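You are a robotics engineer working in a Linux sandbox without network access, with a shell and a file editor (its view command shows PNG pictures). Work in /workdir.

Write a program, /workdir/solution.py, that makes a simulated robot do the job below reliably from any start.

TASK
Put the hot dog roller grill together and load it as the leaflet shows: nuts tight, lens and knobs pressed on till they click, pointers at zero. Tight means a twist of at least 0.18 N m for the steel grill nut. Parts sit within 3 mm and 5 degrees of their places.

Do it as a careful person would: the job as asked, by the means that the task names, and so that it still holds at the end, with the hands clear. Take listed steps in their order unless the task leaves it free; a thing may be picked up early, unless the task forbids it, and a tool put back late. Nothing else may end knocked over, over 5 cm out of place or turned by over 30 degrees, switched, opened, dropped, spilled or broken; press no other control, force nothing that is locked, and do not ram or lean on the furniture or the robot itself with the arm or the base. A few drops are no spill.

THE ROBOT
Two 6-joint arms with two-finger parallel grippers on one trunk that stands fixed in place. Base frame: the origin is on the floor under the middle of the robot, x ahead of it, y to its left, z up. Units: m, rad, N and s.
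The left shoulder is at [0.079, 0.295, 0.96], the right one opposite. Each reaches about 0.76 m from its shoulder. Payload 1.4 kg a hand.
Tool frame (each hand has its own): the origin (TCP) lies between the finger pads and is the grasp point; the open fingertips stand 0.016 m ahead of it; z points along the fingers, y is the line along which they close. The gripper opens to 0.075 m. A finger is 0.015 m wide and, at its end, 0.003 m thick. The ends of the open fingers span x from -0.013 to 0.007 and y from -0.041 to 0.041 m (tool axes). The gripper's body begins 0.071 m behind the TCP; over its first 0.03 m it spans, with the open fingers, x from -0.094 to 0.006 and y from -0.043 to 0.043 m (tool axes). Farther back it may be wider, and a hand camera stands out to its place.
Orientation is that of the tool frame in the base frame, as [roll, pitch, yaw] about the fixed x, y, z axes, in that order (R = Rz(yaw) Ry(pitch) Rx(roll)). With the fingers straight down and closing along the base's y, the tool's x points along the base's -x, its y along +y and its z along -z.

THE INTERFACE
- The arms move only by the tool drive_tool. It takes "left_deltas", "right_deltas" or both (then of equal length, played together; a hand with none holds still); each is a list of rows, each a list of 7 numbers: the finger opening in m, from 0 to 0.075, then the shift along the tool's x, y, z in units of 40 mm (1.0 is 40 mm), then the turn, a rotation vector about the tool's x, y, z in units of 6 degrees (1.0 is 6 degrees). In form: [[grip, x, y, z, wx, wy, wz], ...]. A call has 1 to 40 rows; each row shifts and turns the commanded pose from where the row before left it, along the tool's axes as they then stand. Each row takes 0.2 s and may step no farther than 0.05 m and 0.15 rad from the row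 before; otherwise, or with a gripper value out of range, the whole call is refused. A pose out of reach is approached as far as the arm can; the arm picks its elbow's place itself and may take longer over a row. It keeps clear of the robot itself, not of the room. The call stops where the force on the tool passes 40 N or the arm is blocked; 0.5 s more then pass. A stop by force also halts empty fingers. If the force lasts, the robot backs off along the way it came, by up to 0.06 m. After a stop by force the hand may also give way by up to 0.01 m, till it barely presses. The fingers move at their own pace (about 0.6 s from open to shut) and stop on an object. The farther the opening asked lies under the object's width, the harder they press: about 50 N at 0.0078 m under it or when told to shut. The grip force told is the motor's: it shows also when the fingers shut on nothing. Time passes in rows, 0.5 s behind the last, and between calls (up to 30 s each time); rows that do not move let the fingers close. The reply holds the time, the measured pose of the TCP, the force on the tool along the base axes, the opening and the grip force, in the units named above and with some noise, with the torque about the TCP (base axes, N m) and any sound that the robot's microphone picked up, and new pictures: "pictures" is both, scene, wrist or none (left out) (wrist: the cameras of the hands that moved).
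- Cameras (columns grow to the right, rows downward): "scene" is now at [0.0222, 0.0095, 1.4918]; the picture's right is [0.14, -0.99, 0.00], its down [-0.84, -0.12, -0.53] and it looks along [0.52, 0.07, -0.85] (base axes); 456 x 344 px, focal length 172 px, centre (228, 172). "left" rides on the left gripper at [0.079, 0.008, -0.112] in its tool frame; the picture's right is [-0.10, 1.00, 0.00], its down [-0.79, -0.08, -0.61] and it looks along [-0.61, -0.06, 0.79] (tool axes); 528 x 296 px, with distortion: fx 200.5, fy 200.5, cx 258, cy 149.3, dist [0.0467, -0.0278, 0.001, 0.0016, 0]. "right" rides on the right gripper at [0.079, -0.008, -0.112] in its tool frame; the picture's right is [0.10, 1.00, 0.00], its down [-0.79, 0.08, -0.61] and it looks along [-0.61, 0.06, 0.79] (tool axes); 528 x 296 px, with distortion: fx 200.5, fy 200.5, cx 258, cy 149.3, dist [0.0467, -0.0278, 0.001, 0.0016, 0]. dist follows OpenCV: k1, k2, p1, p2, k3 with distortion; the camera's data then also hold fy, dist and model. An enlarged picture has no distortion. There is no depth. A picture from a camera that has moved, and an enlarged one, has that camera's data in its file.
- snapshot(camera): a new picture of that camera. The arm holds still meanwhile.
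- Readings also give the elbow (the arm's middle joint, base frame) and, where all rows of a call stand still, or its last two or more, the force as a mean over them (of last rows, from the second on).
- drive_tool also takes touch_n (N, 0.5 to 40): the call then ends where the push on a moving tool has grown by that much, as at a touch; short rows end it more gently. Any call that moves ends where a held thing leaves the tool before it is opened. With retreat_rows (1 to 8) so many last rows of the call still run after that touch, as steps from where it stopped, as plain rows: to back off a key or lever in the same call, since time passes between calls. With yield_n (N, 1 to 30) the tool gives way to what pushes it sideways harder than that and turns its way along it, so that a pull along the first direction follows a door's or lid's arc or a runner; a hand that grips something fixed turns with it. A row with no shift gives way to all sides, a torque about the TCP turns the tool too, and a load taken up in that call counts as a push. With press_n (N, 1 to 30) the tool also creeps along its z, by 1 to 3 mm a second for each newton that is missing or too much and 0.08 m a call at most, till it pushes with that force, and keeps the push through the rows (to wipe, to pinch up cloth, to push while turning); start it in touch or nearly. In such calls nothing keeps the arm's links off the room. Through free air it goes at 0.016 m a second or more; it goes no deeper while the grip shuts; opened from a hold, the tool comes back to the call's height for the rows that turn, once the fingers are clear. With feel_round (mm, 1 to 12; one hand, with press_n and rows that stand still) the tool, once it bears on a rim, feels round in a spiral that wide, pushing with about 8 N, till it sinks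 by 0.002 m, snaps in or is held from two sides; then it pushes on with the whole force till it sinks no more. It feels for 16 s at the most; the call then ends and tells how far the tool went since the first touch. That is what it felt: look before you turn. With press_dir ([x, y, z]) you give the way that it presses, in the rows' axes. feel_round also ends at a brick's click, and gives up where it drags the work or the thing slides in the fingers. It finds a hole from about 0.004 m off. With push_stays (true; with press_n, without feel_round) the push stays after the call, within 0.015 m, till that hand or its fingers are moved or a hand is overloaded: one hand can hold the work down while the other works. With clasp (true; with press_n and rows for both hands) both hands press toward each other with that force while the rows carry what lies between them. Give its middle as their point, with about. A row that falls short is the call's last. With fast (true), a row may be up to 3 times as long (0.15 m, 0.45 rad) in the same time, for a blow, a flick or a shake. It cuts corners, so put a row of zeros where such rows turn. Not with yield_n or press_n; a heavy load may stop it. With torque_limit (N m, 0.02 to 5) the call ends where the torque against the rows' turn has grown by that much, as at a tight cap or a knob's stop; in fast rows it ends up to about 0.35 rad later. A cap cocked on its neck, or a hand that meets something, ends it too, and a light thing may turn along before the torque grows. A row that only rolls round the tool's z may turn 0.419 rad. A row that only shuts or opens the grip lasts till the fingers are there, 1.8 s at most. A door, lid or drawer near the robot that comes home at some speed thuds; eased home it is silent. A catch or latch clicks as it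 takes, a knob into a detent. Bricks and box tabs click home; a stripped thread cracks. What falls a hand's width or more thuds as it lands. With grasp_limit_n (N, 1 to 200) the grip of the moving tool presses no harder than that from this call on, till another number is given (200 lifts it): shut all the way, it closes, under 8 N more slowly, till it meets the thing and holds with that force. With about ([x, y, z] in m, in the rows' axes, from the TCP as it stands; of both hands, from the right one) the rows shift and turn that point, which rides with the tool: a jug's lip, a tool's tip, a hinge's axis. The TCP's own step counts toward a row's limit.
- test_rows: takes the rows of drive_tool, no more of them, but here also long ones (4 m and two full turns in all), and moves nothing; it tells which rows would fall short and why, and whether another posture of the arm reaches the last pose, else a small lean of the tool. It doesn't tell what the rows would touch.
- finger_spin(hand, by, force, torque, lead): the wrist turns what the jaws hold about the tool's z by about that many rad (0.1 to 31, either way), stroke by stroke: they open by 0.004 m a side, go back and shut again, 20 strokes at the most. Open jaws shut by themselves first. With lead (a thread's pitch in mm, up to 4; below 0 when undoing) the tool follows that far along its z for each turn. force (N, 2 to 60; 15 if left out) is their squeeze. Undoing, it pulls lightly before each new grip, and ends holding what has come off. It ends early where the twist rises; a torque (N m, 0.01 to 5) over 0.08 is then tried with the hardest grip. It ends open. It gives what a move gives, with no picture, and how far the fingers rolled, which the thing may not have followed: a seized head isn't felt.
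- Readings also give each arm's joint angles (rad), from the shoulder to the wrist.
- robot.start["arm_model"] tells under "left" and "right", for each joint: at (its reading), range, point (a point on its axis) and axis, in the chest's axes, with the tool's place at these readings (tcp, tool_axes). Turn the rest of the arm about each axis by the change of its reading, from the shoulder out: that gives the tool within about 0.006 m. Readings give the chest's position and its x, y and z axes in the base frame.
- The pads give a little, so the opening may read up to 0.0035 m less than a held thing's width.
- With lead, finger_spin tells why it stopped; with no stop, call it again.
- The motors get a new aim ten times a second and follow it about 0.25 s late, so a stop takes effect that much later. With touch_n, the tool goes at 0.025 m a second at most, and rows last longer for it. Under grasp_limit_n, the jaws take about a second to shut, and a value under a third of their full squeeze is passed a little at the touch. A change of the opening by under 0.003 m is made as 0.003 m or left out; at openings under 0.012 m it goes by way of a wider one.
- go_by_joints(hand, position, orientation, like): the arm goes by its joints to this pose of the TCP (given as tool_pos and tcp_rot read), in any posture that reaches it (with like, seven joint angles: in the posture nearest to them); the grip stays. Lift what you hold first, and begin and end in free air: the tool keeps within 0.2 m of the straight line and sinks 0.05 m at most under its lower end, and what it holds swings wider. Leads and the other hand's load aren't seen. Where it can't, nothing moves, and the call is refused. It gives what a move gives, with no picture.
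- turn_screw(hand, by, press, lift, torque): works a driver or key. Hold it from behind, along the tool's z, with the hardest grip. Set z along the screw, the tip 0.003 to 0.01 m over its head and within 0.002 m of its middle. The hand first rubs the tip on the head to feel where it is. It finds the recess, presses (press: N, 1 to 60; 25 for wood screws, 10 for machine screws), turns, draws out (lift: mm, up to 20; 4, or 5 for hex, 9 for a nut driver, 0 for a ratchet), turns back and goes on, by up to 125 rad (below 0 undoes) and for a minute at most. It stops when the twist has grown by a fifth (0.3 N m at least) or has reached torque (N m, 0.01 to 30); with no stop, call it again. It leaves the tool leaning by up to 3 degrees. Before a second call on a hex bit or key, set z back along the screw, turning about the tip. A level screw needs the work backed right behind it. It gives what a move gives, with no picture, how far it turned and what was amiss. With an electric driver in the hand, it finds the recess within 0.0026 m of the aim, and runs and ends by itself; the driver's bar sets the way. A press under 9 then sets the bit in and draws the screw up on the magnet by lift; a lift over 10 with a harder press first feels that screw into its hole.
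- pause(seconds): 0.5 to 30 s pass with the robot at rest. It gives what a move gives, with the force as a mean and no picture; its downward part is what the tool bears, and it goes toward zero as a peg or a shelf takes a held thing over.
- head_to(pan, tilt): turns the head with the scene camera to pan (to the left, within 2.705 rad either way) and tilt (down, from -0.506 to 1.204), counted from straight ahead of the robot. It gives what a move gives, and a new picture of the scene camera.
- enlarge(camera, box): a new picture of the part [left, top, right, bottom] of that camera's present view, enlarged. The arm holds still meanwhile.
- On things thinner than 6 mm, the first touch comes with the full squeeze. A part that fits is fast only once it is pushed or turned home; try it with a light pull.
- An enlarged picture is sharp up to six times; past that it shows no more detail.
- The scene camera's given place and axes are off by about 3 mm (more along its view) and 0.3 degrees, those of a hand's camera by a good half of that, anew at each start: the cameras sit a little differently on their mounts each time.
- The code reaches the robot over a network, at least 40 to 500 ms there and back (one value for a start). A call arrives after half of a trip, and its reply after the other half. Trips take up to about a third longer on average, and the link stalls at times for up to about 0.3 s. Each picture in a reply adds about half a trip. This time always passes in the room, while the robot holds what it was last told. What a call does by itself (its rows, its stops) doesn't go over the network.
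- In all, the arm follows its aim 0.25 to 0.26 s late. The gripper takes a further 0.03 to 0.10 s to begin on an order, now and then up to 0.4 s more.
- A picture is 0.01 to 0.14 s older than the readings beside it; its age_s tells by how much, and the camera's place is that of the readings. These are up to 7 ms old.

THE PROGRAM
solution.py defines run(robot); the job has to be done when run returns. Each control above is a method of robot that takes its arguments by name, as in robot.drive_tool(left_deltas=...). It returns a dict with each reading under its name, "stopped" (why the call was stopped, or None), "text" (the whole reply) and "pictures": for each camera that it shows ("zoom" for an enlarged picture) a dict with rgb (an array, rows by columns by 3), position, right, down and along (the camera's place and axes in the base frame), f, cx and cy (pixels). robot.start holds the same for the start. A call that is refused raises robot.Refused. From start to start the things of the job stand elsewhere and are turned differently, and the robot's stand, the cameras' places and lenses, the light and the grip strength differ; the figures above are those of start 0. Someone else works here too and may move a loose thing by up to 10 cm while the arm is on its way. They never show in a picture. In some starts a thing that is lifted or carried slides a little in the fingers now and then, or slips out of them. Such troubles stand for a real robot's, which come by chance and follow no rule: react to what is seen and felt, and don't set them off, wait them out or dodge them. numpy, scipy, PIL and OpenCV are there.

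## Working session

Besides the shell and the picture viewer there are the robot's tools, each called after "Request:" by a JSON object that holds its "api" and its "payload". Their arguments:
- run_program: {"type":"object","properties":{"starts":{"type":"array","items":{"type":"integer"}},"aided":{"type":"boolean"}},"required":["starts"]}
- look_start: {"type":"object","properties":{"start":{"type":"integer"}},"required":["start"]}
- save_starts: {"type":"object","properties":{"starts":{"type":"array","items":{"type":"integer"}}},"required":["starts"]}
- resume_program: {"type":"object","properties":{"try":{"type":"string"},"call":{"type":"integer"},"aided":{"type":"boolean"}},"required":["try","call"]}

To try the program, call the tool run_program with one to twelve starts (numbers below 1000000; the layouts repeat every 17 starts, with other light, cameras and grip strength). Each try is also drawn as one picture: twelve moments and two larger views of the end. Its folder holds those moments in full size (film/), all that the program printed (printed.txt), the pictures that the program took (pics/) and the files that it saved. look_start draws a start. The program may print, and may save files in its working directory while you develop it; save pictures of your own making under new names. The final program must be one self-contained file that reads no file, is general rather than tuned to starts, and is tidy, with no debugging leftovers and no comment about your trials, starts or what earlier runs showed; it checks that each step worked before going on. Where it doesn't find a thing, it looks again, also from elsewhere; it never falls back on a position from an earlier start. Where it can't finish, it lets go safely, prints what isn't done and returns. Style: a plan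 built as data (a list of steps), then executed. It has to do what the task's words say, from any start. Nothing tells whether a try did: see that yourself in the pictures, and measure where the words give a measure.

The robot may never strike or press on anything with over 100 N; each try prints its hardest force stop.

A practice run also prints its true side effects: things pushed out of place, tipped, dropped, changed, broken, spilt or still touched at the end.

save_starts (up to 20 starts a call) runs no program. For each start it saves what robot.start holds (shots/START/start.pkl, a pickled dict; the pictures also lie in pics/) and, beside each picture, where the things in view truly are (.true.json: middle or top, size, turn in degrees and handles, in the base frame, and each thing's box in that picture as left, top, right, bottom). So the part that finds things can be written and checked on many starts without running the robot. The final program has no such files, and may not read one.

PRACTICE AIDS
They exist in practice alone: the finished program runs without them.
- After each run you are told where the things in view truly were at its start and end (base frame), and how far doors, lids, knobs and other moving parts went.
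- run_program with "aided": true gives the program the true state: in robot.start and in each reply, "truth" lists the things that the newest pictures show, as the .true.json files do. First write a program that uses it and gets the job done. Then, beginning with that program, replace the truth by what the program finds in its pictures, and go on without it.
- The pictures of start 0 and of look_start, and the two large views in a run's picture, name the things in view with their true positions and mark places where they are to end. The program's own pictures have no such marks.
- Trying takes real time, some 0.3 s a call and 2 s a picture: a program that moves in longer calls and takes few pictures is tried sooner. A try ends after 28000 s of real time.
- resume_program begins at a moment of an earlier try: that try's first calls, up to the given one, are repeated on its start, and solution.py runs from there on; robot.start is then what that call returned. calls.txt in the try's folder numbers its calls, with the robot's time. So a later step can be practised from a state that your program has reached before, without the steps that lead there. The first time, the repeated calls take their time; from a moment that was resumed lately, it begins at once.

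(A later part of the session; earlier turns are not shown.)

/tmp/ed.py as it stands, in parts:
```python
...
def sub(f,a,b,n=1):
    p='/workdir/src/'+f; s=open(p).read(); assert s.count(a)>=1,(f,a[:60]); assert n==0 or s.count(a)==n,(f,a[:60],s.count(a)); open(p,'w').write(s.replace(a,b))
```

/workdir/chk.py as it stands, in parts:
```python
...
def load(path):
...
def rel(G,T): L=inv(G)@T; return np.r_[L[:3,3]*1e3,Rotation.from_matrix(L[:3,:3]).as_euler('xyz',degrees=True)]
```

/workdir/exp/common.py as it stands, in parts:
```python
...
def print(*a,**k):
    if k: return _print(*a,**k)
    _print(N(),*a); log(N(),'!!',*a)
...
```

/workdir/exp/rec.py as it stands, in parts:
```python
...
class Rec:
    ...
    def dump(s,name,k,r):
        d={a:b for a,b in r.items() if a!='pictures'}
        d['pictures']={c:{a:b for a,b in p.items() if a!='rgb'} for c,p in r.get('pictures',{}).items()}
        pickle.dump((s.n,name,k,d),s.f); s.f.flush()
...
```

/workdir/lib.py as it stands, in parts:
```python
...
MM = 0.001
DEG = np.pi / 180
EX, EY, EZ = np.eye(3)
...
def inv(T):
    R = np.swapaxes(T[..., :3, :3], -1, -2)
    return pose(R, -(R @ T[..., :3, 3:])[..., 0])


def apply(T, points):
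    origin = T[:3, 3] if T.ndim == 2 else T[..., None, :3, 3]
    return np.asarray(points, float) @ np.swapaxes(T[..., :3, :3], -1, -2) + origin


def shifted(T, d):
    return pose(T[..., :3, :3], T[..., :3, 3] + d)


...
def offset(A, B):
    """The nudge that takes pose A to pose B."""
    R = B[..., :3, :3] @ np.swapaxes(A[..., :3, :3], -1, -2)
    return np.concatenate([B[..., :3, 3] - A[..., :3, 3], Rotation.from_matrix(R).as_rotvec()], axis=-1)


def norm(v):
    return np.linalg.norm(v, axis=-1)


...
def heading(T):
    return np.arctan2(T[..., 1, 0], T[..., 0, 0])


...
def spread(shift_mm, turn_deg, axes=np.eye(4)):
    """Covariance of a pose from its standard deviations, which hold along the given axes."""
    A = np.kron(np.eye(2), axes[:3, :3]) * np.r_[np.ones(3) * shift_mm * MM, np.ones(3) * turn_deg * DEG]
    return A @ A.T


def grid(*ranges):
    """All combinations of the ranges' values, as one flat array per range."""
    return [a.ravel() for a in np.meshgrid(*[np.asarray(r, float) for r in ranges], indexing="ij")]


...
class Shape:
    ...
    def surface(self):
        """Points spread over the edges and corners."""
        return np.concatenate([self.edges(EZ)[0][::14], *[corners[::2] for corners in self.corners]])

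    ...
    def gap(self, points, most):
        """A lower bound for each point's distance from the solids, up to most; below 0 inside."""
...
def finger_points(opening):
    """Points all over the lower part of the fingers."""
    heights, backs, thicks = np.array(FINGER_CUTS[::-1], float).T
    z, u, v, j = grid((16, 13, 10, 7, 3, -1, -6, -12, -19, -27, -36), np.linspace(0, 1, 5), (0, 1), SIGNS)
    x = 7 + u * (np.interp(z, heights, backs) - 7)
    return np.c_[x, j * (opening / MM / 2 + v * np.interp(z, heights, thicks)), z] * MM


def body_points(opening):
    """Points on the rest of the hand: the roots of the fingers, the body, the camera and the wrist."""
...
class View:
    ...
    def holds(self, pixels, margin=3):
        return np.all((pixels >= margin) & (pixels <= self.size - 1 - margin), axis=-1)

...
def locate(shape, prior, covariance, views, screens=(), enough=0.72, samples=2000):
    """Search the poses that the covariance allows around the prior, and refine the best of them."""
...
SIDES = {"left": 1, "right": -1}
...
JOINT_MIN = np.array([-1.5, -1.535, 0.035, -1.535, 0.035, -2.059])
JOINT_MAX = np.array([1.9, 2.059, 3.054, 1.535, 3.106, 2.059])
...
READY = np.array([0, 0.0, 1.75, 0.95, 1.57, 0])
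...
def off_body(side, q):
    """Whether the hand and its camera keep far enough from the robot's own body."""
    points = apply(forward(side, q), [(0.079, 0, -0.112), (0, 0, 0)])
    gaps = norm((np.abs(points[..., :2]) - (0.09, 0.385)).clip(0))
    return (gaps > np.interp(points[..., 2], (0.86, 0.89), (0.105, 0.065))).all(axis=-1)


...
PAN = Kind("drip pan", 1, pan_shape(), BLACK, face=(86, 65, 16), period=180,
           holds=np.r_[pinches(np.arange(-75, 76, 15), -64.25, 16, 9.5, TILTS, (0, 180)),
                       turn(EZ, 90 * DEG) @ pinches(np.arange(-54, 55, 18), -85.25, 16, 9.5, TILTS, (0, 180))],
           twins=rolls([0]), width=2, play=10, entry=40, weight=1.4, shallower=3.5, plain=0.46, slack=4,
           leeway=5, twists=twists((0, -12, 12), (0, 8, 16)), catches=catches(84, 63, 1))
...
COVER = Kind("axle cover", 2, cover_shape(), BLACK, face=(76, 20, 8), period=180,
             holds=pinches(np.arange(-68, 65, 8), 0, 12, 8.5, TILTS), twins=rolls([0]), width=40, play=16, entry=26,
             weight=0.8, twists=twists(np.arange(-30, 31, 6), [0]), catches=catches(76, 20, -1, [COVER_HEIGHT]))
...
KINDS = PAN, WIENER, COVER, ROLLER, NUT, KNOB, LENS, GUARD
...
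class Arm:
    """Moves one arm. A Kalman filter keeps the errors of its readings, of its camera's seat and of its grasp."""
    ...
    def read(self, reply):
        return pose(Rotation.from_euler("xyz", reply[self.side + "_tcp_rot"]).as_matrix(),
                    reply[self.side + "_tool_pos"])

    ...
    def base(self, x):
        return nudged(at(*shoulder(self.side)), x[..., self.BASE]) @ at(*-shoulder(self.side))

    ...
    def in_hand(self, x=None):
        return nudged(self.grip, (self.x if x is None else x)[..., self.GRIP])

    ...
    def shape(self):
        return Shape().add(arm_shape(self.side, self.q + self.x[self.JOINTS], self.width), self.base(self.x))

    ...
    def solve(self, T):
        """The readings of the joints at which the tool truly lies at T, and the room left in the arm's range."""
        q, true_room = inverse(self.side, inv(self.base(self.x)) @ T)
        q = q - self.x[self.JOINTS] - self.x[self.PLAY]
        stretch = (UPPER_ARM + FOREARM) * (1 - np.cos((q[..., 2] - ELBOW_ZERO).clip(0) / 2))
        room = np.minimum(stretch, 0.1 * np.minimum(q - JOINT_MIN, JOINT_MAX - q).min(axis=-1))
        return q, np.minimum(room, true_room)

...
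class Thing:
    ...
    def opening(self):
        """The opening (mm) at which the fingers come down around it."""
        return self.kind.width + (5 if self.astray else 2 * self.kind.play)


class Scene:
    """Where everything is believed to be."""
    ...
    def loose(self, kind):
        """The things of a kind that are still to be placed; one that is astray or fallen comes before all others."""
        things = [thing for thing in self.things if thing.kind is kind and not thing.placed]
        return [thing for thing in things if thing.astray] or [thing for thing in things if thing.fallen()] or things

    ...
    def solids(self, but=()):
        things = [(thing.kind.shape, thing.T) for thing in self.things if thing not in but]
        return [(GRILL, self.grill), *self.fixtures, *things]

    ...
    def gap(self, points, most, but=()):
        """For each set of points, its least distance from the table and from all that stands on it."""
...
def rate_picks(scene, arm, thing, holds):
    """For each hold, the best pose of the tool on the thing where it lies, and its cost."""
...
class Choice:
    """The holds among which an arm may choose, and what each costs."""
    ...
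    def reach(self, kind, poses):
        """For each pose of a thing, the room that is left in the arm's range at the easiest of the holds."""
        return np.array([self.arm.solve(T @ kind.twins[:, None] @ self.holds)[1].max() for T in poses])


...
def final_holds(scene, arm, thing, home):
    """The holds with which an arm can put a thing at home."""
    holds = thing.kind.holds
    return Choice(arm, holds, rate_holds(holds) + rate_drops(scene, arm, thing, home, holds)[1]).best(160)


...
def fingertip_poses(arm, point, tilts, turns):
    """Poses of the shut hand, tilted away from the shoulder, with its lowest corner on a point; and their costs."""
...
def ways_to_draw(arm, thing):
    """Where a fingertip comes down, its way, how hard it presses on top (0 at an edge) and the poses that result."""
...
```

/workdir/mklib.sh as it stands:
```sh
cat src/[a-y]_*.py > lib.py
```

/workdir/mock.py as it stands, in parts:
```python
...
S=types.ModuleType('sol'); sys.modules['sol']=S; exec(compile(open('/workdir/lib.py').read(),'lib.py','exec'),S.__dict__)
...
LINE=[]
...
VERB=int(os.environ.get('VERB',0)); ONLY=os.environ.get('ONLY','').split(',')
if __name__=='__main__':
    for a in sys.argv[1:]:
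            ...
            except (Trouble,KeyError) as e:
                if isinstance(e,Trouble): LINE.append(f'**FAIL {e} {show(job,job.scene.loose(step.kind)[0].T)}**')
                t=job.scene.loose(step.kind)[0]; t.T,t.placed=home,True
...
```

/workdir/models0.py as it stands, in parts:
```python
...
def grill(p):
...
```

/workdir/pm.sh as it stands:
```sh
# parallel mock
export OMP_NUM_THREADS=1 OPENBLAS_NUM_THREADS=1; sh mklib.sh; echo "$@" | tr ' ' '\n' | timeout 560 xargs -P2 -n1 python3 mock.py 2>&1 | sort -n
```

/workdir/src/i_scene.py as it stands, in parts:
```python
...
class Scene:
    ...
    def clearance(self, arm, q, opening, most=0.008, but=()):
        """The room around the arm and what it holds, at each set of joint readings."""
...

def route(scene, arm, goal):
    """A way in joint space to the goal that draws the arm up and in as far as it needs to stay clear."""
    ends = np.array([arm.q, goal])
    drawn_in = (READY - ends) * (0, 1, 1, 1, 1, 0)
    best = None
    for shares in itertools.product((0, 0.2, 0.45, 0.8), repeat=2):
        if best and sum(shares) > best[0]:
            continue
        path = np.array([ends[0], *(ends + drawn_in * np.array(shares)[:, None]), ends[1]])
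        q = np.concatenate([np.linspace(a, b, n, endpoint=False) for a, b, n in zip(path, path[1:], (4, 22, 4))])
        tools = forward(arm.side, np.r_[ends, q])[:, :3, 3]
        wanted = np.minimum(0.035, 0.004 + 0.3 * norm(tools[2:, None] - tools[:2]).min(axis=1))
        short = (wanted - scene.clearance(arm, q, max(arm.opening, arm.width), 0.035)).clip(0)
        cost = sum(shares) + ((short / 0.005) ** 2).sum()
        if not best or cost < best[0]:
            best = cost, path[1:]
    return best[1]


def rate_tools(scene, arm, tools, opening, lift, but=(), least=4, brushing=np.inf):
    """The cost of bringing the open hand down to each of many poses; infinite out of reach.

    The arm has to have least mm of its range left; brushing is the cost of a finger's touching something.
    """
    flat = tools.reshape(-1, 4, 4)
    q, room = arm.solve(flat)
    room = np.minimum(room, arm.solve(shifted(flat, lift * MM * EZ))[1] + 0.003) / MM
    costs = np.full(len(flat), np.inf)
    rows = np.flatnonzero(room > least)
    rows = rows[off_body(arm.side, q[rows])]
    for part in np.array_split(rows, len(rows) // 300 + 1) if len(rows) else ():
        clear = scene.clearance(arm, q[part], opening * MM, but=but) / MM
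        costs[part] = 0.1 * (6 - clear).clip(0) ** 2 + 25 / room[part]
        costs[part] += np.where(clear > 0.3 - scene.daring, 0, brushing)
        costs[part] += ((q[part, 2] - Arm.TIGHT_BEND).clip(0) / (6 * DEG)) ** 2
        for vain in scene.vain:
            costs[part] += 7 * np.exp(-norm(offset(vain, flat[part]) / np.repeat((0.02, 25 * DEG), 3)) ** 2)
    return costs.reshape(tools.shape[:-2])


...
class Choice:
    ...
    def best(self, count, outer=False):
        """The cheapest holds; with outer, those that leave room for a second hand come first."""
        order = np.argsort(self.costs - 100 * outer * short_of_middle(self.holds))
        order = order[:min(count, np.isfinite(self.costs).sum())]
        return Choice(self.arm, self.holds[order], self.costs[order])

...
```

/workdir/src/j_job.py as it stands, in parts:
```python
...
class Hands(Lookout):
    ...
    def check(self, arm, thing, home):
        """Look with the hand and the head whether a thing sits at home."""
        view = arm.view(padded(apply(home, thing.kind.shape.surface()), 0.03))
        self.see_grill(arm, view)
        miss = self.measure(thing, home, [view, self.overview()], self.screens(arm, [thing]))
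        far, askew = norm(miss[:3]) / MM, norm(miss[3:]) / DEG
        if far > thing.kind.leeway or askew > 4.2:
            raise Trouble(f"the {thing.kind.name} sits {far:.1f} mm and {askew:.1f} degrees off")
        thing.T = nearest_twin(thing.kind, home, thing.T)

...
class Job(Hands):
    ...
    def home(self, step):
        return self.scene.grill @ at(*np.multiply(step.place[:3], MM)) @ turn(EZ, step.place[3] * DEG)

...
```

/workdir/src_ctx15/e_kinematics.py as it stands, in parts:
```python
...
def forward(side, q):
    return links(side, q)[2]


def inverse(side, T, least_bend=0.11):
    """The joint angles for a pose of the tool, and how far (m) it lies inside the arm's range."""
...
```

```bash
cd /workdir; sh mklib.sh; cat > t1.py <<'E'
from chk import *
import os,re
for d in sorted(glob.glob('runs/0[23][0-9]_*')):
    if not os.path.exists(d+'/trace.txt'): continue
    for l in open(d+'/trace.txt'):
        if '<< check drip pan' in l:
            n=int(l.split()[0][1:]); f=f'{d}/chk_{n:04d}.pkl'
            if not os.path.exists(f): continue
            try: c=load(f)
            except Exception as e: print(d,'err',e); continue
            if len(c.views)<2: continue
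            out=[]
            for cov in (spread((1.5,1.5,.7),(.7,.7,1.5)),spread((12,12,5),5)):
                fit=locate(PAN.shape,c.prior,cov,c.views,c.screens,enough=1); m=offset(c.prior,fit.T)
                out.append(f'{fit.share:.2f} {m*U} rise {(m[2]+norm(m[3:5])*0.065)*1e3:.1f}')
            print(d[5:],n,' | '.join(out),flush=True)
E
timeout 500 python3 t1.py 2>&1 | sed 's/  */ /g'
```

```text
020_start20 76 0.84 [ 0.32 -0.58 -0.52 -0.45 -0.16 -0.02] rise 0.0 | 0.88 [-1.85 -0.45 0.16 -0.33 1.46 0.29] rise 1.9
020_start22 52 0.72 [-1.66 -0.17 1.4 -0.09 -0.74 0.29] rise 2.2 | 0.78 [-5.88 6.18 6.79 -0.48 2.04 -0.16] rise 9.2
020_start25 56 0.78 [ 0.01 2.09 -1.28 -0.91 -0.26 -0.26] rise -0.2 | 0.92 [-0.3 2.64 -4.18 0.44 -0.98 -0.1 ] rise -3.0
020_start29 75 0.84 [-1.04 0.24 -0.41 -0.51 -0.99 -0.73] rise 0.9 | 0.79 [ 0.22 0.11 0.13 -0.85 0.19 -0.44] rise 1.1
031_start56 62 0.76 [-1.82 0.01 1.41 0.03 -0.88 0.29] rise 2.4 | 0.76 [-5.28 3.22 5.52 -0.01 1.09 0.26] rise 6.8
031_start57 90 0.87 [-0.13 2.11 -1.33 0.05 -0. 0.06] rise -1.3 | 0.87 [-0.02 2.15 -1.72 -1.03 0.14 0. ] rise -0.5
031_start59 65 0.91 [-2.11 -1.04 -1.64 -0.32 0.13 -0.75] rise -1.2 | 0.92 [-1.9 -1. -1.96 -0.19 0.01 -0.78] rise -1.7
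031_start69 69 0.85 [ 0.92 -0.87 -0.99 -0.56 -0.15 -0.57] rise -0.3 | 0.86 [ 1.11 -0.84 -1.38 -0.33 -0.38 -0.78] rise -0.8
033_start70 101 0.82 [-1.72 -0.15 -0.31 -0.23 0.22 -0.23] rise 0.1 | 0.96 [-2.72 -0.54 -0.41 1.05 -0.82 -0.07] rise 1.1
033_start72 58 0.88 [-1.18 -0.56 -1.08 -0.11 0.08 -0.16] rise -0.9 | 0.89 [-1.01 4.65 0.45 0.62 -0.88 -0.1 ] rise 1.7
033_start73 56 0.75 [-1.93 1.11 0.57 0.28 -1.04 1.25] rise 1.8 | 0.79 [-6.14 3.83 4.32 -0.57 -0.03 0.07] rise 5.0
033_start74 97 0.83 [ 0.47 -0.29 -0.69 -0.46 -0.1 -0.19] rise -0.2 | 0.92 [-1.42 2.22 -1.72 -0.43 -0.03 -0.08] rise -1.2
034_start78 65 0.84 [-0.07 0.02 -0.58 -0.42 0.19 -0.16] rise -0.1 | 0.88 [-1.55 1.99 0.83 -0.14 0.62 -0.02] rise 1.5
034_start79 62 0.90 [ 0.28 -0.28 -1.13 -0.05 -0.28 0.07] rise -0.8 | 0.90 [ 0.3 -0.24 -1.3 -0.01 -0.46 0.06] rise -0.8
034_start81 253 0.91 [ 0.04 -0.88 -1.25 -0.18 -0.12 0.04] rise -1.0 | 0.92 [-2.11 2.18 -2.18 -0.22 -0.24 0.03] rise -1.8
034_start82 84 0.95 [-1.74 -0.34 -1.33 -0.05 0.15 0.07] rise -1.2 | 0.93 [-1.47 2.17 -1.7 -0.32 0.01 -0.23] rise -1.3
036_start77 109 0.87 [ 4.14 -0.05 2.22 -0.15 -1.38 -0.68] rise 3.8 | 0.86 [ 4.33 -0.03 1.78 -0.02 -4.18 -0.65] rise 6.5
036_start80 121 0.87 [ 1.48 -1.22 -1.06 -0.62 -0.13 -1.22] rise -0.3 | 0.89 [-0.75 -0.92 -2.45 0.18 0.03 -0.81] rise -2.2
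036_start84 106 0.80 [ 0.15 -0.79 -0.68 0.89 0.11 0.41] rise 0.3 | 0.93 [ 1.22 -0.93 -1.85 0.02 -0.17 -0.42] rise -1.7
036_start87 120 0.90 [-0.79 -2.17 0.18 0.52 -0.36 -0.13] rise 0.9 | 0.95 [-2.56 -0.19 -0.51 1.07 -0.8 -0.12] rise 1.0
```

```bash
cd /workdir; cp -r src src_ctx16; cat > t2.py <<'E'
import sys; sys.path.insert(0,'/tmp')
from ed import sub
sub('j_job.py','''        if far > thing.kind.leeway or askew > 4.2:
''','''        on_rib = thing.kind is PAN and abs(miss[:3] @ home[:3, 1]) + miss[2] > 4.2 * MM
        if far > thing.kind.leeway or askew > 4.2 or on_rib:
''')
sub('i_scene.py','''def route(scene, arm, goal):
    """A way in joint space to the goal that draws the arm up and in as far as it needs to stay clear."""
    ends = np.array([arm.q, goal])
''','''def way_out(scene, arm, q):
    """The joint angles nearest to q from which the hand and its load can rise without meeting an overhang."""
    shifts = np.c_[tuple(grid(*[np.arange(-4, 5) * 0.015] * 2, [0]))]
    for shift in shifts[np.argsort(norm(shifts))]:
        column, room = inverse(arm.side, shifted(forward(arm.side, q), shift + np.outer((0, 0.02, 0.04, 0.06), EZ)))
        clear = scene.clearance(arm, column, max(arm.opening, arm.width), 0.015)
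        if not shift.any() and clear.min() > min(clear[0] - MM, 0.01):
            break
        if clear.min() > 0.012 and room[0] > 0:
            return column[0]
    return q


def route(scene, arm, goal):
    """A way in joint space to the goal that draws the arm up and in as far as it needs to stay clear."""
    ends = np.array([way_out(scene, arm, q) for q in (arm.q, goal)])
''')
sub('i_scene.py','''            best = cost, path[1:]
    return best[1]
''','''            best = cost, path
    return [*best[1], goal]
''')
E
python3 t2.py; cat src/e_kinematics.py | sed -n 1,85p
```

```text
# ---------------------------------------------------------------- kinematics of the arms

SIDES = {"left": 1, "right": -1}
SHOULDER = np.array([0.06, 0.3, 0.96])
HUB, UPPER_ARM, FOREARM, WRIST, PALM, ASIDE, ELBOW_ZERO = 0.02, 0.264, 0.2523, 0.074, 0.1664, 0.0437, 0.2404
JOINT_MIN = np.array([-1.5, -1.535, 0.035, -1.535, 0.035, -2.059])
JOINT_MAX = np.array([1.9, 2.059, 3.054, 1.535, 3.106, 2.059])
JOINT_STIFFNESS = np.array([80, 80, 80, 10, 10, 10.0])
PARKED = np.array([-1.0, -0.3, 2.0, 1.4, 1.57, 0])
RAISED = np.array([-0.6, -0.5, 1.3, 0.6, 1.57, 0])
READY = np.array([0, 0.0, 1.75, 0.95, 1.57, 0])
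CHEST = Shape().box((-90, 90), (-385, 385), (860, 895), False)
FINGERS_DOWN = turn(EY, np.pi)


def shoulder(side):
    return SHOULDER * (1, SIDES[side], 1)


def links(side, q):
    """The poses of the elbow, the wrist and the tool."""
    s, q = SIDES[side], np.moveaxis(np.asarray(q, float), -1, 0)
    elbow = at(*shoulder(side)) @ turn(EZ, -s * q[0]) @ at(x=HUB) @ turn(EY, q[1]) @ at(z=UPPER_ARM)
    wrist = elbow @ turn(EY, q[2] - ELBOW_ZERO) @ at(z=FOREARM) @ turn(EY, q[3] + ELBOW_ZERO)
    tool = wrist @ at(z=WRIST) @ turn(EX, s * (np.pi / 2 - q[4])) @ turn(EZ, -s * q[5]) @ at(ASIDE, 0, PALM)
    return elbow, wrist, tool


def forward(side, q):
    return links(side, q)[2]


def inverse(side, T, least_bend=0.11):
    """The joint angles for a pose of the tool, and how far (m) it lies inside the arm's range."""
    s, R = SIDES[side], T[..., :3, :3]
    w = T[..., :3, 3] - R @ (ASIDE, 0, PALM) - shoulder(side)
    swing = np.arctan2(w[..., 1], w[..., 0])
    local = turn(EZ, -swing) @ pose(R)
    pitch = np.arctan2(local[..., 0, 2], local[..., 2, 2]) % (2 * np.pi)
    lean = -np.arcsin(np.clip(local[..., 1, 2], -1, 1))
    roll = heading(turn(EX, -lean) @ turn(EY, -pitch) @ local)
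    out, up = norm(w[..., :2]) - HUB - WRIST * np.sin(pitch), w[..., 2] - WRIST * np.cos(pitch)
    span = np.hypot(out, up)
    bend = np.arccos(np.clip((span ** 2 - UPPER_ARM ** 2 - FOREARM ** 2) / (2 * UPPER_ARM * FOREARM), -1, 1))
    bend = np.maximum(bend, least_bend)
    upper = np.arctan2(out, up) - np.arctan2(FOREARM * np.sin(bend), UPPER_ARM + FOREARM * np.cos(bend))
    q = np.stack([-s * swing, upper, bend + ELBOW_ZERO, pitch - upper - bend - ELBOW_ZERO, np.pi / 2 - s * lean,
                  -s * roll], axis=-1)
    to_limits = np.minimum(q - JOINT_MIN, JOINT_MAX - q).min(axis=-1)
    return q, np.minimum(UPPER_ARM + FOREARM - span, 0.1 * to_limits)


def off_body(side, q):
    """Whether the hand and its camera keep far enough from the robot's own body."""
    points = apply(forward(side, q), [(0.079, 0, -0.112), (0, 0, 0)])
    gaps = norm((np.abs(points[..., :2]) - (0.09, 0.385)).clip(0))
    return (gaps > np.interp(points[..., 2], (0.86, 0.89), (0.105, 0.065))).all(axis=-1)


def jacobian(side, q):
    return offset(forward(side, q), forward(side, q + 1e-6 * np.eye(6))).T / 1e-6


def pinch(point, yaw, tilt, depth):
    """Poses of the tool with its fingers level on both sides of a point and their lowest corner depth below it.

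    The fingers point down and, by tilt, toward yaw; the camera is on the other side. In mm and degrees.
    """
    tilt = np.asarray(tilt) * DEG
    reach = TIP_Z - (depth - 7 * np.abs(np.sin(tilt))) / np.cos(tilt)
    return (at(*[np.asarray(c) * MM for c in point]) @ turn(EZ, np.asarray(yaw) * DEG) @ FINGERS_DOWN
            @ turn(EY, -tilt) @ at(z=-reach * MM))


def arm_shape(side, q, opening=0.075):
    """The bulk of an arm, in the base frame."""
    elbow, wrist, tool = links(side, q)
    joints = np.array([shoulder(side) - 0.03 * EZ, shoulder(side), elbow[:3, 3], wrist[:3, 3],
                       apply(tool, (-ASIDE, 0, -0.14))]) / MM
    s = Shape().add(hand_shape(opening).drum((0, 0, -115), (100, 0, -115), 30), tool)
    for a, b in zip(joints, joints[1:]):
        s.drum(a - 25 * unit(b - a), b + 25 * unit(b - a), 50)
    return s
```

```bash
cd /workdir; python3 - <<'E'
s=open('mock.py').read()
if 'DENSE' not in s:
    s=s.replace("if __name__=='__main__':","""_route=S.route; _wo=S.way_out
def route(scene,arm,goal):
    p=_route(scene,arm,goal); pp=np.array([arm.q,*p]); q=np.concatenate([np.linspace(a,b,25) for a,b in zip(pp,pp[1:])])
    c=scene.clearance(arm,q,max(arm.opening,arm.width),0.012)
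    if c.min()<min(c[0]-0.001,c[-1]-0.001,0.005): LINE.append(f'<DENSE {c.min()*1e3:.0f} ends {c[0]*1e3:.0f} {c[-1]*1e3:.0f} leg {c.argmin()//25} {"held" if arm.held else "free"}>')
    return p
def way_out(scene,arm,q):
    r=_wo(scene,arm,q)
    if r is not q: LINE.append(f'<OUT {norm(offset(forward(arm.side,q),forward(arm.side,r))[:3])*1e3:.0f} {"held" if arm.held else "free"}>')
    return r
S.route=route; S.way_out=way_out
if __name__=='__main__':""")
    open('mock.py','w').write(s)
E
time DX=-10 DQ=-2 ONLY=pan,cover sh pm.sh 0 1 2 3 4 5 6 7 8 9 10 11 12 13 14 15 16 | sed 's/ |nut.*gua |wie//'
```

```text
0 |pan RELAY r6 r6 |rol |cov l9 PULL l9 t 211 cpu 15
1 |pan RELAY r6 r5 |rol |cov l6 PULL l12 t 201 cpu 11
2 |pan PULL l9 <DENSE 0 ends 12 12 leg 1 held> |rol |cov l3 l9 <OUT 34 held> <DENSE -19 ends 3 12 leg 2 held> t 141 cpu 19
3 |pan RELAY r8 <OUT 15 held> r6 <OUT 30 held> |rol |cov l9 RELAYair l11 r3 t 196 cpu 11
4 |pan r9 |rol |cov PULL PULL l10 PULL !!right axle cover: no hand gets hold of the axle cover **FAIL it went wrong too often (66,225,101)** t 165 cpu 62
5 |pan r5 <DENSE -11 ends 12 12 leg 1 held> |rol |cov r4 r7 <DENSE -7 ends 12 -6 leg 3 free> t 126 cpu 3
6 |pan r6 |rol |cov PULL l7 PULLtop PULL l9 t 201 cpu 36
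7 |pan r6 <OUT 15 held> |rol |cov l7 PULL l9 t 179 cpu 6
8 |pan r7 |rol |cov PULL l6 PULLtop l7 t 185 cpu 37
9 |pan RELAY r4 <OUT 15 held> r6 |rol |cov PULL l5 PULL l10 t 209 cpu 33
10 |pan r7 <DENSE -7 ends 9 12 leg 1 held> |rol |cov l5 l9 t 152 cpu 2
11 |pan r6 |rol |cov PULL PULL l5 !!right axle cover: no hand gets hold of the axle cover **FAIL it went wrong too often (66,213,109)** t 150 cpu 55
12 |pan RELAY r5 <OUT 15 held> r13 <DENSE -13 ends 4 12 leg 1 held> !!drip pan: the drip pan doesn't go into its place **FAIL it went wrong too often (108,-330,60)** |rol |cov l4 PULL l10 t 298 cpu 15
13 |pan RELAY r5 r7 |rol |cov l9 <OUT 15 held> PULLtop l8 t 193 cpu 12
14 |pan RELAY r4 <OUT 15 held> r6 |rol |cov PULL l7 <OUT 34 free> <OUT 15 held> PULL l12 t 214 cpu 27
15 |pan r5 <OUT 15 held> <DENSE -4 ends 9 12 leg 1 held> |rol |cov r5 PULL <OUT 34 free> <DENSE 2 ends 12 5 leg 4 free> r5 <DENSE 5 ends 12 7 leg 3 free> t 163 cpu 75
16 |pan RELAY r5 <OUT 30 held> r7 |rol |cov PULL l10 PULL RELAY l4 l10 t 234 cpu 33
real	4m13.536s
user	7m31.992s
sys	0m5.984s
```

```bash
cd /workdir; python3 - <<'E'
s=open('mock.py').read()
s=s.replace("""LINE.append(f'<DENSE {c.min()*1e3:.0f} ends""","""pickle.dump((scene.grill,scene.leaflet,[(t.kind.name,t.T,t.placed,t is arm.held) for t in scene.things],[(next((k.name for k in KINDS if k.stand is sh),None),T) for sh,T in scene.fixtures[2:]],arm.side,arm.q,arm.x,arm.grip,arm.opening,arm.width,goal),open(f'/tmp/dense_{START}_{len(LINE)}.pkl','wb')); LINE.append(f'<DENSE {c.min()*1e3:.0f} ends""")
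open('mock.py','w').write(s)
E
rm -f /tmp/dense_*; (DX=-10 DQ=-2 ONLY=pan sh pm.sh 2 5 10 12 15;  DX=-10 DQ=-2 ONLY=cover sh pm.sh 2 5) | sed 's/ |nut.*gua |wie//'; ls /tmp/dense_*
cat > t1.py <<'E'
from chk import *
import time
def getcase(f):
    G,L,things,fx,side,q,x,grip,op,w,goal=pickle.load(open(f,'rb')); sc=Scene(G,L)
    arm=Arm(types.SimpleNamespace(start=pickle.load(open('/workdir/shots/0/start.pkl','rb'))),side); arm.q,arm.x,arm.grip,arm.opening,arm.width=q,x,grip,op,w
    for n,T,p,h in things:
        sc.things.append(Thing(K[n],T,spread(1,1),placed=p))
        if h: arm.held=sc.things[-1]
    sc.fixtures+=[(K[n].stand,T) for n,T in fx if n]
    return sc,arm,goal
if __name__=='__main__':
  for f in sorted(glob.glob('/tmp/dense_*')):
    sc,arm,goal=getcase(f); t0=time.time(); p=route(sc,arm,goal); t0=time.time()-t0; pp=np.array([arm.q,*p]); q=np.concatenate([np.linspace(a,b,25) for a,b in zip(pp,pp[1:])])
    c=sc.clearance(arm,q,max(arm.opening,arm.width),0.012); i=c.argmin()
    print(f,arm.side,arm.held.kind.name if arm.held else None,f'min {c[i]*1e3:.0f} at {i} {t0:.1f}s'); 
    for a in pp: print('    ',np.round(a/DEG),rel(sc.grill,forward(arm.side,a))[:3].round())
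    tool=arm.base(arm.x)@forward(arm.side,q[i]+arm.x[:6])
    for nm,pts in [('fingers',apply(tool,finger_points(arm.opening))),('body',apply(tool,body_points(arm.opening)))]+([('load',apply(tool@arm.in_hand(),arm.held.kind.shape.surface()))] if arm.held else []):
        for k,(sh,T) in enumerate(sc.solids([arm.held])):
            g=sh.gap(apply(inv(T),pts),0.012)
            if g.min()<0.008: print('     hit',nm,['grill','leaflet','neigh'][k] if k<3 else next((kk.name for kk in KINDS if kk.shape is sh),'stand'),f'{g.min()*1e3:.0f}',(apply(inv(sc.grill),pts[g.argmin()])*1e3).round())
        if pts[:,2].min()<0.745: print('     table',nm,pts[:,2].min())
E
python3 t1.py
```

```text
2 |pan PULL l9 <DENSE 0 ends 12 12 leg 1 held> |rol |cov t 76 cpu 17
5 |pan r5 <DENSE -11 ends 12 12 leg 1 held> |rol |cov t 55 cpu 1
10 |pan r7 <DENSE -7 ends 9 12 leg 1 held> |rol |cov t 59 cpu 1
12 |pan RELAY r5 <OUT 15 held> r13 <DENSE -13 ends 4 12 leg 1 held> !!drip pan: the drip pan doesn't go into its place **FAIL it went wrong too often (108,-330,60)** |rol |cov t 193 cpu 9
15 |pan r5 <OUT 15 held> <DENSE -4 ends 9 12 leg 1 held> |rol |cov t 54 cpu 1
2 |pan |rol |cov l3 l9 <OUT 34 held> <DENSE -19 ends 3 12 leg 2 held> t 82 cpu 4
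5 |pan |rol |cov r4 r7 <DENSE -7 ends 12 -6 leg 3 free> t 85 cpu 2
/tmp/dense_10_2.pkl
/tmp/dense_12_5.pkl
/tmp/dense_15_3.pkl
/tmp/dense_2_3.pkl
/tmp/dense_2_6.pkl
/tmp/dense_5_2.pkl
/tmp/dense_5_5.pkl
/tmp/dense_10_2.pkl right drip pan min -7 at 34 0.2s
     [-10.  65.  54.  28.  58. -48.] [  96. -362.   54.]
     [-10.  65.  54.  28.  58. -48.] [  96. -362.   54.]
     [-10.  13.  91.  49.  84. -48.] [-103. -401.  246.]
     [ 23.  47.  58.  55.  58. -59.] [-49. -55. 169.]
     [ 23.  59.  47.  55.  49. -59.] [-35. -25. 130.]
     [ 23.  59.  47.  55.  49. -59.] [-35. -25. 130.]
     hit load neigh -7 [  76. -519.  159.]
/tmp/dense_12_5.pkl right drip pan min -13 at 31 0.3s
     [ -1.  63.  55.  48.  47. -67.] [  30. -344.   56.]
     [ -1.  63.  55.  48.  47. -67.] [  30. -344.   56.]
     [ -1.  13.  91.  53.  81. -67.] [-100. -439.  246.]
     [ 30.  58.  36.  61.  60. -51.] [-46. -86. 175.]
     [ 30.  73.  20.  63.  52. -51.] [-37. -57. 128.]
     [ 30.  73.  20.  63.  52. -51.] [-37. -57. 128.]
     hit body neigh -5 [ -25. -517.  158.]
/tmp/dense_15_3.pkl right drip pan min -4 at 31 0.3s
     [-38.  64.  53.  30.  99.  27.] [  93. -343.   55.]
     [-39.  67.  47.  33.  99.  26.] [  91. -358.   55.]
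     [-39.  13.  90.  50.  92.  26.] [ -40. -203.  248.]
     [  4.  11. 112.  53. 118.  89.] [-17.  24. 153.]
     [  4.  14. 115.  52. 125.  89.] [-36.   5. 133.]
     [  4.  14. 115.  52. 125.  89.] [-36.   5. 133.]
     hit load leaflet -4 [ 156. -215.  123.]
/tmp/dense_2_3.pkl left drip pan min 0 at 30 0.3s
     [  15.   70.   42.   52.   94. -111.] [  30. -238.   54.]
     [  15.   70.   42.   52.   94. -111.] [  30. -238.   54.]
     [  15.   14.   89.   54.   91. -111.] [ -55. -109.  268.]
     [  7.  50.  60.  80.  96. -38.] [-36. -32. 135.]
     [  7.  50.  60.  80.  96. -38.] [-36. -32. 135.]
     [  7.  50.  60.  80.  96. -38.] [-36. -32. 135.]
     hit load leaflet 0 [ 132. -212.  107.]
/tmp/dense_2_6.pkl left axle cover min -19 at 56 0.3s
     [-47.  28. 127. -16.  77. -13.] [115. 244.  50.]
     [-52.  27. 128. -16.  74. -17.] [104. 275.  50.]
     [-52.   5. 106.  40.  87. -17.] [ 54. 306. 218.]
     [18.  6. 99. 51. 98. 55.] [-158.  -89.  247.]
     [ 18.  29.  93.  36. 129.  55.] [ -46. -112.  152.]
     [ 18.  29.  93.  36. 129.  55.] [ -46. -112.  152.]
     hit load leaflet -19 [190. 187. 166.]
/tmp/dense_5_2.pkl right drip pan min -11 at 31 0.3s
     [-38.  65.  52.  27. 102.  15.] [ 111. -358.   54.]
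     [-38.  65.  52.  27. 102.  15.] [ 111. -358.   54.]
     [-38.  13.  91.  49.  92.  15.] [ -36. -209.  245.]
     [  8.   4. 102.  56.  98. 100.] [ 10. 105. 244.]
     [  8.  21. 108.  60. 130. 100.] [-36.   5. 133.]
     [  8.  21. 108.  60. 130. 100.] [-36.   5. 133.]
     hit load leaflet -11 [ 145. -199.  106.]
/tmp/dense_5_5.pkl right None min -7 at 97 0.1s
     [ 12.  18. 108.  32.  95.  11.] [ 20. 109. 139.]
     [ 12.  18. 108.  32.  95.  11.] [ 20. 109. 139.]
     [ 12.  18. 108.  32.  95.  11.] [ 20. 109. 139.]
     [ 24.  14.  89.  49.  86. -19.] [ 19. 201. 248.]
     [ 24.  70.  43.  27.  72. -19.] [207. 330.  60.]
     [ 24.  70.  43.  27.  72. -19.] [207. 330.  60.]
     hit body leaflet 1 [123. 208.  92.]
```

```bash
cd /workdir; python3 - <<'E'
s=open('src/i_scene.py').read()
a=s.index('def way_out('); b=s.index('def rate_tools(')
s=s[:a]+'''def route(scene, arm, goal):
    """A way in joint space to the goal that draws the arm up, in and aside as far as it needs to stay clear."""
    ends = np.array([arm.q, goal])
    tips, drawn_in = forward(arm.side, ends)[:, :3, 3], (READY - ends) * (0, 1, 1, 1, 1, 0)

    def danger(vias):
        path = ends[0], *vias, ends[1]
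        q = np.concatenate([np.linspace(a, b, n + 1)[1:] for a, b, n in zip(path, path[1:], (10, 22, 10))])
        wanted = np.minimum(0.035, 0.004 + 0.3 * norm(forward(arm.side, q)[:, None, :3, 3] - tips).min(axis=1))
        short = (wanted - scene.clearance(arm, q, max(arm.opening, arm.width), 0.035)).clip(0) / 0.005
        return short ** 2 @ np.repeat((0.5, 1, 0.5), (10, 22, 10))

    cost, usual = np.inf, ends
    for shares in itertools.product((0, 0.2, 0.45, 0.8), repeat=2):
        vias = ends + drawn_in * np.array(shares)[:, None]
        if sum(shares) < cost and sum(shares) + danger(vias) < cost:
            cost, usual = sum(shares) + danger(vias), vias
    best, rng = usual, np.random.default_rng(0)
    for _ in range(160):
        if cost < 9:
            break
        vias = best + rng.normal(size=(2, 6)) * (rng.random((2, 6)) < 0.3) * 0.15
        fair = (vias > JOINT_MIN) & (vias < JOINT_MAX) & (np.abs(vias - usual) < 0.5)
        if fair.all() and off_body(arm.side, vias).all() and np.all(np.abs(vias[:, 2] - 90 * DEG) < 55 * DEG):
            new = danger(vias) + 5 * norm(vias - usual).sum()
            cost, best = (new, vias) if new < cost else (cost, best)
    return [*best, goal]


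'''+s[b:]
open('src/i_scene.py','w').write(s)
s=open('mock.py').read()
s=s.replace("; _wo=S.way_out","").replace("; S.way_out=way_out","")
open('mock.py','w').write(s)
E
sh mklib.sh; python3 t1.py
```

```text
/tmp/dense_10_2.pkl right drip pan min 6 at 1 0.5s
     [-10.  65.  54.  28.  58. -48.] [  96. -362.   54.]
     [  2.   7.  91.  52.  84. -53.] [-108. -317.  285.]
     [ 34.  43.  52.  33.  58. -59.] [-29.  84. 288.]
     [ 23.  59.  47.  55.  49. -59.] [-35. -25. 130.]
/tmp/dense_12_5.pkl right drip pan min 4 at 0 0.5s
     [ -1.  63.  55.  48.  47. -67.] [  30. -344.   56.]
     [ 11.   8.  91.  50.  81. -46.] [-111. -345.  279.]
     [ 30.  55.  36.  56.  62. -51.] [-24. -80. 216.]
     [ 30.  73.  20.  63.  52. -51.] [-37. -57. 128.]
/tmp/dense_15_3.pkl right drip pan min 9 at 0 0.8s
     [-38.  64.  53.  30.  99.  27.] [  93. -343.   55.]
     [-59. -13.  86.  30.  99.  15.] [-176. -298.  509.]
     [ 15.   5. 111.  33. 132.  82.] [ 66.  58. 235.]
     [  4.  14. 115.  52. 125.  89.] [-36.   5. 133.]
/tmp/dense_2_3.pkl left drip pan min 12 at 0 0.6s
     [  15.   70.   42.   52.   94. -111.] [  30. -238.   54.]
     [  18.    9.   89.   42.   91. -111.] [ -57. -152.  336.]
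     [  7.  41.  55.  69.  98. -35.] [ 11. -86. 212.]
     [  7.  50.  60.  80.  96. -38.] [-36. -32. 135.]
/tmp/dense_2_6.pkl left axle cover min 3 at 0 0.6s
     [-47.  28. 127. -16.  77. -13.] [115. 244.  50.]
     [-48. -12. 124.  41.  99. -13.] [-32. 308. 213.]
     [ 39. -16. 105.  31. 100.  48.] [-277. -130.  386.]
     [ 18.  29.  93.  36. 129.  55.] [ -46. -112.  152.]
     hit load leaflet 3 [256. 190.  43.]
/tmp/dense_5_2.pkl right drip pan min 12 at 0 0.8s
     [-38.  65.  52.  27. 102.  15.] [ 111. -358.   54.]
     [-45. -12.  89.  29.  99.   3.] [ -90. -268.  483.]
     [ 23. -12. 101.  36. 112.  93.] [ 26. 178. 404.]
     [  8.  21. 108.  60. 130. 100.] [-36.   5. 133.]
/tmp/dense_5_5.pkl right None min -6 at 74 0.2s
     [ 12.  18. 108.  32.  95.  11.] [ 20. 109. 139.]
     [ 12.  17. 108.  33.  95.  11.] [ 18. 109. 145.]
     [ 35.  14.  83.  38.  86. -19.] [ 31. 307. 308.]
     [ 24.  70.  43.  27.  72. -19.] [207. 330.  60.]
     hit body leaflet 2 [119. 199.  89.]
```

```bash
cd /workdir; python3 - <<'E'
s=open('src/i_scene.py').read()
a=s.index('def route('); b=s.index('def rate_tools(')
s=s[:a]+'''def danger(scene, arm, path, margin):
    """How much a path in joint space cuts into a margin around things; the margin narrows toward the path's ends."""
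    q = np.concatenate([np.linspace(a, b, int(norm(b - a) / 0.045) + 2)[1:] for a, b in zip(path, path[1:])])
    tools = forward(arm.side, np.r_[path[::len(path) - 1], q])[:, :3, 3]
    wanted = np.minimum(margin, margin * (0.11 + 8.5 * norm(tools[2:, None] - tools[:2]).min(axis=1)))
    short = (wanted - scene.clearance(arm, q, max(arm.opening, arm.width), margin)).clip(0)
    return ((short / 0.007) ** 2).sum()


def route(scene, arm, goal):
    """A way in joint space to the goal that draws the arm up, in and aside as far as it needs to stay clear."""
    ends = np.array([arm.q, goal])
    drawn_in, cost, usual = (READY - ends) * (0, 1, 1, 1, 1, 0), np.inf, None
    for shares in itertools.product((0, 0.2, 0.45, 0.8), repeat=2):
        path = np.r_[ends[:1], ends + drawn_in * np.array(shares)[:, None], ends[1:]]
        new = sum(shares) + danger(scene, arm, path, 0.035) if sum(shares) < cost else np.inf
        cost, usual = (new, path) if new < cost else (cost, usual)
    cost, best, rng = danger(scene, arm, usual, 0.022), usual, np.random.default_rng(0)
    for _ in range(200 if cost > 1.5 else 0):
        path = best + np.pad(rng.normal(0, 0.1, (2, 6)) * (rng.random((2, 6)) < 0.25), ((1, 1), (0, 0)))
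        vias, change = path[1:3], np.abs(path - usual)
        fair = (vias > JOINT_MIN) & (vias < JOINT_MAX) & (np.abs(vias[:, 2:3] - 90 * DEG) < 55 * DEG)
        if fair.all() and change.max() < 0.35 and off_body(arm.side, vias).all():
            new = danger(scene, arm, path, 0.022) + 3 * change.sum()
            cost, best = (new, path) if new < cost else (cost, best)
    return best[1:]


'''+s[b:]
open('src/i_scene.py','w').write(s)
E
sh mklib.sh; python3 t1.py
```

```text
/tmp/dense_10_2.pkl right drip pan min 6 at 3 3.1s
     [-10.  65.  54.  28.  58. -48.] [  96. -362.   54.]
     [ -7.  45.  65.  34.  65. -45.] [  65. -338.  175.]
     [ 23.  12.  90.  55.  82. -59.] [-133. -168.  257.]
     [ 23.  59.  47.  55.  49. -59.] [-35. -25. 130.]
/tmp/dense_12_5.pkl right drip pan min 4 at 0 3.2s
     [ -1.  63.  55.  48.  47. -67.] [  30. -344.   56.]
     [  0.  51.  65.  48.  56. -51.] [  -5. -346.  101.]
     [ 24.  15.  84.  57.  82. -51.] [-126. -260.  265.]
     [ 30.  73.  20.  63.  52. -51.] [-37. -57. 128.]
/tmp/dense_15_3.pkl right drip pan min 9 at 0 2.9s
     [-38.  64.  53.  30.  99.  27.] [  93. -343.   55.]
     [-53.   5.  92.  38.  90.  33.] [ -87. -289.  315.]
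     [  3.  10. 111.  53. 116.  88.] [-11.  26. 167.]
     [  4.  14. 115.  52. 125.  89.] [-36.   5. 133.]
/tmp/dense_2_3.pkl left drip pan min 12 at 0 3.1s
     [  15.   70.   42.   52.   94. -111.] [  30. -238.   54.]
     [  21.   35.   68.   53.   92. -110.] [ -57. -217.  227.]
     [  7.   7.  90.  57.  91. -38.] [-61. -23. 283.]
     [  7.  50.  60.  80.  96. -38.] [-36. -32. 135.]
/tmp/dense_2_6.pkl left axle cover min 3 at 0 2.8s
     [-47.  28. 127. -16.  77. -13.] [115. 244.  50.]
     [-51.  -2. 125.  44.  93. -11.] [-58. 300. 159.]
     [17.  1. 97. 48. 97. 54.] [-147.  -96.  289.]
     [ 18.  29.  93.  36. 129.  55.] [ -46. -112.  152.]
     hit load leaflet 3 [256. 190.  43.]
/tmp/dense_5_2.pkl right drip pan min 12 at 0 3.2s
     [-38.  65.  52.  27. 102.  15.] [ 111. -358.   54.]
     [-51.  13.  87.  47. 101.  19.] [-108. -307.  269.]
     [  8.   1. 101.  49. 100. 100.] [ 36. 108. 278.]
     [  8.  21. 108.  60. 130. 100.] [-36.   5. 133.]
/tmp/dense_5_5.pkl right None min -6 at 74 1.8s
     [ 12.  18. 108.  32.  95.  11.] [ 20. 109. 139.]
     [ 14.  17. 104.  32.  94.  12.] [ 37. 129. 161.]
     [ 42.  14.  80.  41.  88. -17.] [ -4. 346. 320.]
     [ 24.  70.  43.  27.  72. -19.] [207. 330.  60.]
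     hit body leaflet 2 [119. 199.  89.]
```

```bash
cd /workdir; python3 - <<'E'
s=open('mock.py').read()
s=s.replace("""                if isinstance(e,Trouble): LINE""","""                if isinstance(e,Trouble): pickle.dump((job.scene.grill,job.scene.leaflet,[(t.kind.name,t.T,t.placed,False) for t in job.scene.things],[(next((k.name for k in KINDS if k.stand is sh),None),T) for sh,T in job.scene.fixtures[2:]],[a.x for a in job.arms],home),open(f'/tmp/fail_{START}_{SEED}.pkl','wb')); LINE""")
open('mock.py','w').write(s)
E
rm -f /tmp/dense_*; time VERB=1 DX=-10 DQ=-2 ONLY=cover sh pm.sh 4 11 | sed 's/ |nut.*gua |wie//'
```

```text
4 |pan |rol |cov PULL(69,315,90)(68,249,103) PULL(162,318,91)(136,298,128) l10 PULL(68,243,100)(71,224,103) !!right axle cover: no hand gets hold of the axle cover **FAIL it went wrong too often (66,225,101)** t 100 cpu 68
11 |pan |rol |cov PULL(64,287,93)(66,221,106) PULL(141,329,89)(115,349,52) l5 !!right axle cover: no hand gets hold of the axle cover **FAIL it went wrong too often (66,213,109)** t 89 cpu 61
real	1m9.977s
user	2m8.875s
sys	0m0.385s
```

```bash
cd /workdir; cat > t2.py <<'E'
from chk import *
import time
def getfail(f):
    G,L,things,fx,xs,home=pickle.load(open(f,'rb')); sc=Scene(G,L)
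    rb=types.SimpleNamespace(start=pickle.load(open('/workdir/shots/0/start.pkl','rb'))); arms=[Arm(rb,s) for s in SIDES]
    for a,x in zip(arms,xs): a.x=x; a.calibrated=True
    for n,T,p,h in things: sc.things.append(Thing(K[n],T,spread(1,1),placed=p))
    sc.fixtures+=[(K[n].stand,T) for n,T in fx if n]
    return sc,arms,home
if __name__=='__main__':
  for f in ('/tmp/fail_4_0.pkl','/tmp/fail_11_0.pkl'):
    sc,arms,home=getfail(f); t=sc.loose(COVER)[0]
    print(f,'grill',sc.grill[:3,3],heading(sc.grill)/DEG,'cover base',t.T[:3,3])
    for x in sc.things:
        if not x.placed: print('   ',x.kind.name,rel(sc.grill,x.T)[[0,1,5]].round())
    for arm in arms:
        fin=final_holds(sc,arm,t,home); print(arm.side,'final',len(fin.holds),fin.costs[:3])
        tools,costs=rate_picks(sc,arm,t,COVER.holds); print('  picks',np.isfinite(costs).sum(),costs.min())
        tl=t.T@COVER.twins[:,None]@COVER.holds; q,room=arm.solve(tl.reshape(-1,4,4)); ok=room>0.004; print('  reachable',ok.sum(),room.max())
        if ok.any(): c=sc.clearance(arm,q[ok],t.opening()*MM); print('  best clear',np.sort(c)[-5:]*1e3)
E
python3 t2.py
```

```text
/tmp/fail_4_0.pkl grill [ 0.57 -0.04  0.74] 0.0 cover base [0.64 0.19 0.74]
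    axle cover [ 66. 225. 101.]
    splash guard [ -95. -420.    2.]
    wiener [-117. -181.    1.]
    wiener [-116. -231.    1.]
    wiener [-115. -284.    1.]
    wiener [-114. -331.    1.]
    nut [-132.  178.  -72.]
    knob [-165.   98.   31.]
    lens [-170.    0.  -62.]
    knob [-190.  -60.  -62.]
    nut [-160. -120.  -62.]
left final 0 []
  picks 0 inf
  reachable 0 -0.011958644793130246
right final 85 [2.69 2.71 2.72]
  picks 0 inf
  reachable 0 -0.1435477330017354
/tmp/fail_11_0.pkl grill [0.57 0.01 0.74] 0.0 cover base [0.64 0.23 0.74]
    axle cover [ 66. 213. 109.]
    splash guard [ -87. -418.   11.]
    wiener [-105. -174.   -3.]
    wiener [-108. -224.   -3.]
    wiener [-111. -277.   -3.]
    wiener [-114. -324.   -3.]
    nut [-162.  143.  178.]
    knob [-183.   88.   86.]
    lens [-170.    0.   99.]
    knob [-190.  -60.   99.]
    nut [-160. -120.   99.]
left final 2 [8.42 9.5 ]
  picks 0 inf
  reachable 9 0.007995536631815181
  best clear [-7.05 -6.97 -6.95 -5.7  -5.7 ]
right final 73 [2.92 2.97 3.02]
  picks 0 inf
  reachable 0 -0.18970372391193557
```

```bash
cd /workdir; cat > t3.py <<'E'
from t2 import *
for f in ('/tmp/fail_4_0.pkl','/tmp/fail_11_0.pkl'):
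    scene,arms,home=getfail(f); thing=scene.loose(COVER)[0]; arm=arms[0]; kind=COVER; scene.daring=3
    final=final_holds(scene,arm,thing,home)
    tilted = Choice(arm, kind.holds, np.abs(np.arccos(-kind.holds[:, 2, 2]) - 35 * DEG)).best(30)
    def ease(T): return np.mean([min(choice.reach(kind, [T])[0], 0.025) for choice in (final, tilted) if len(choice.holds)])
    print(f,'ease now',ease(thing.T)); n=[0,0,0]
    for point, way, push, poses in ways_to_draw(arm, thing):
        room = scene.room(thing, poses[1:], 5 * MM).min()
        if room < min(MM, scene.room(thing, poses[:1], 5 * MM)[0]): n[0]+=1; continue
        if ease(poses[-1])<ease(thing.T)+0.005: n[2]+=1; continue
        turns = (-60, -45, -30, 30, 45, 60) if push else (-90, -60, 0, 60, 90)
        tools, costs = fingertip_poses(arm, point, np.arange(20, 66, 5), turns)
        c=[rate_tools(scene, arm, shifted(tools, shift), 0, 15, [thing]) for shift in (0*way,way)]
        q,r=arm.solve(tools); ok=r>0.004
        if norm(way)>0.045 and norm(way)<0.06: print(' push',push,(apply(inv(scene.grill),point)*1e3).round(),(way*1e3).round(),'reach n',ok.sum(),'clear',(scene.clearance(arm,q[ok],0,but=[thing]).max()*1e3).round(1) if ok.any() else None,[x.min().round(1) for x in c],f'ease {ease(poses[-1])*1e3:.0f}')
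    print(n)
E
python3 t3.py | cut -c1-150 | head -70
```

```text
/tmp/fail_4_0.pkl ease now -0.016377880179809345
[237, 0, 34]
/tmp/fail_11_0.pkl ease now 0.004176427085800183
[242, 0, 29]
```

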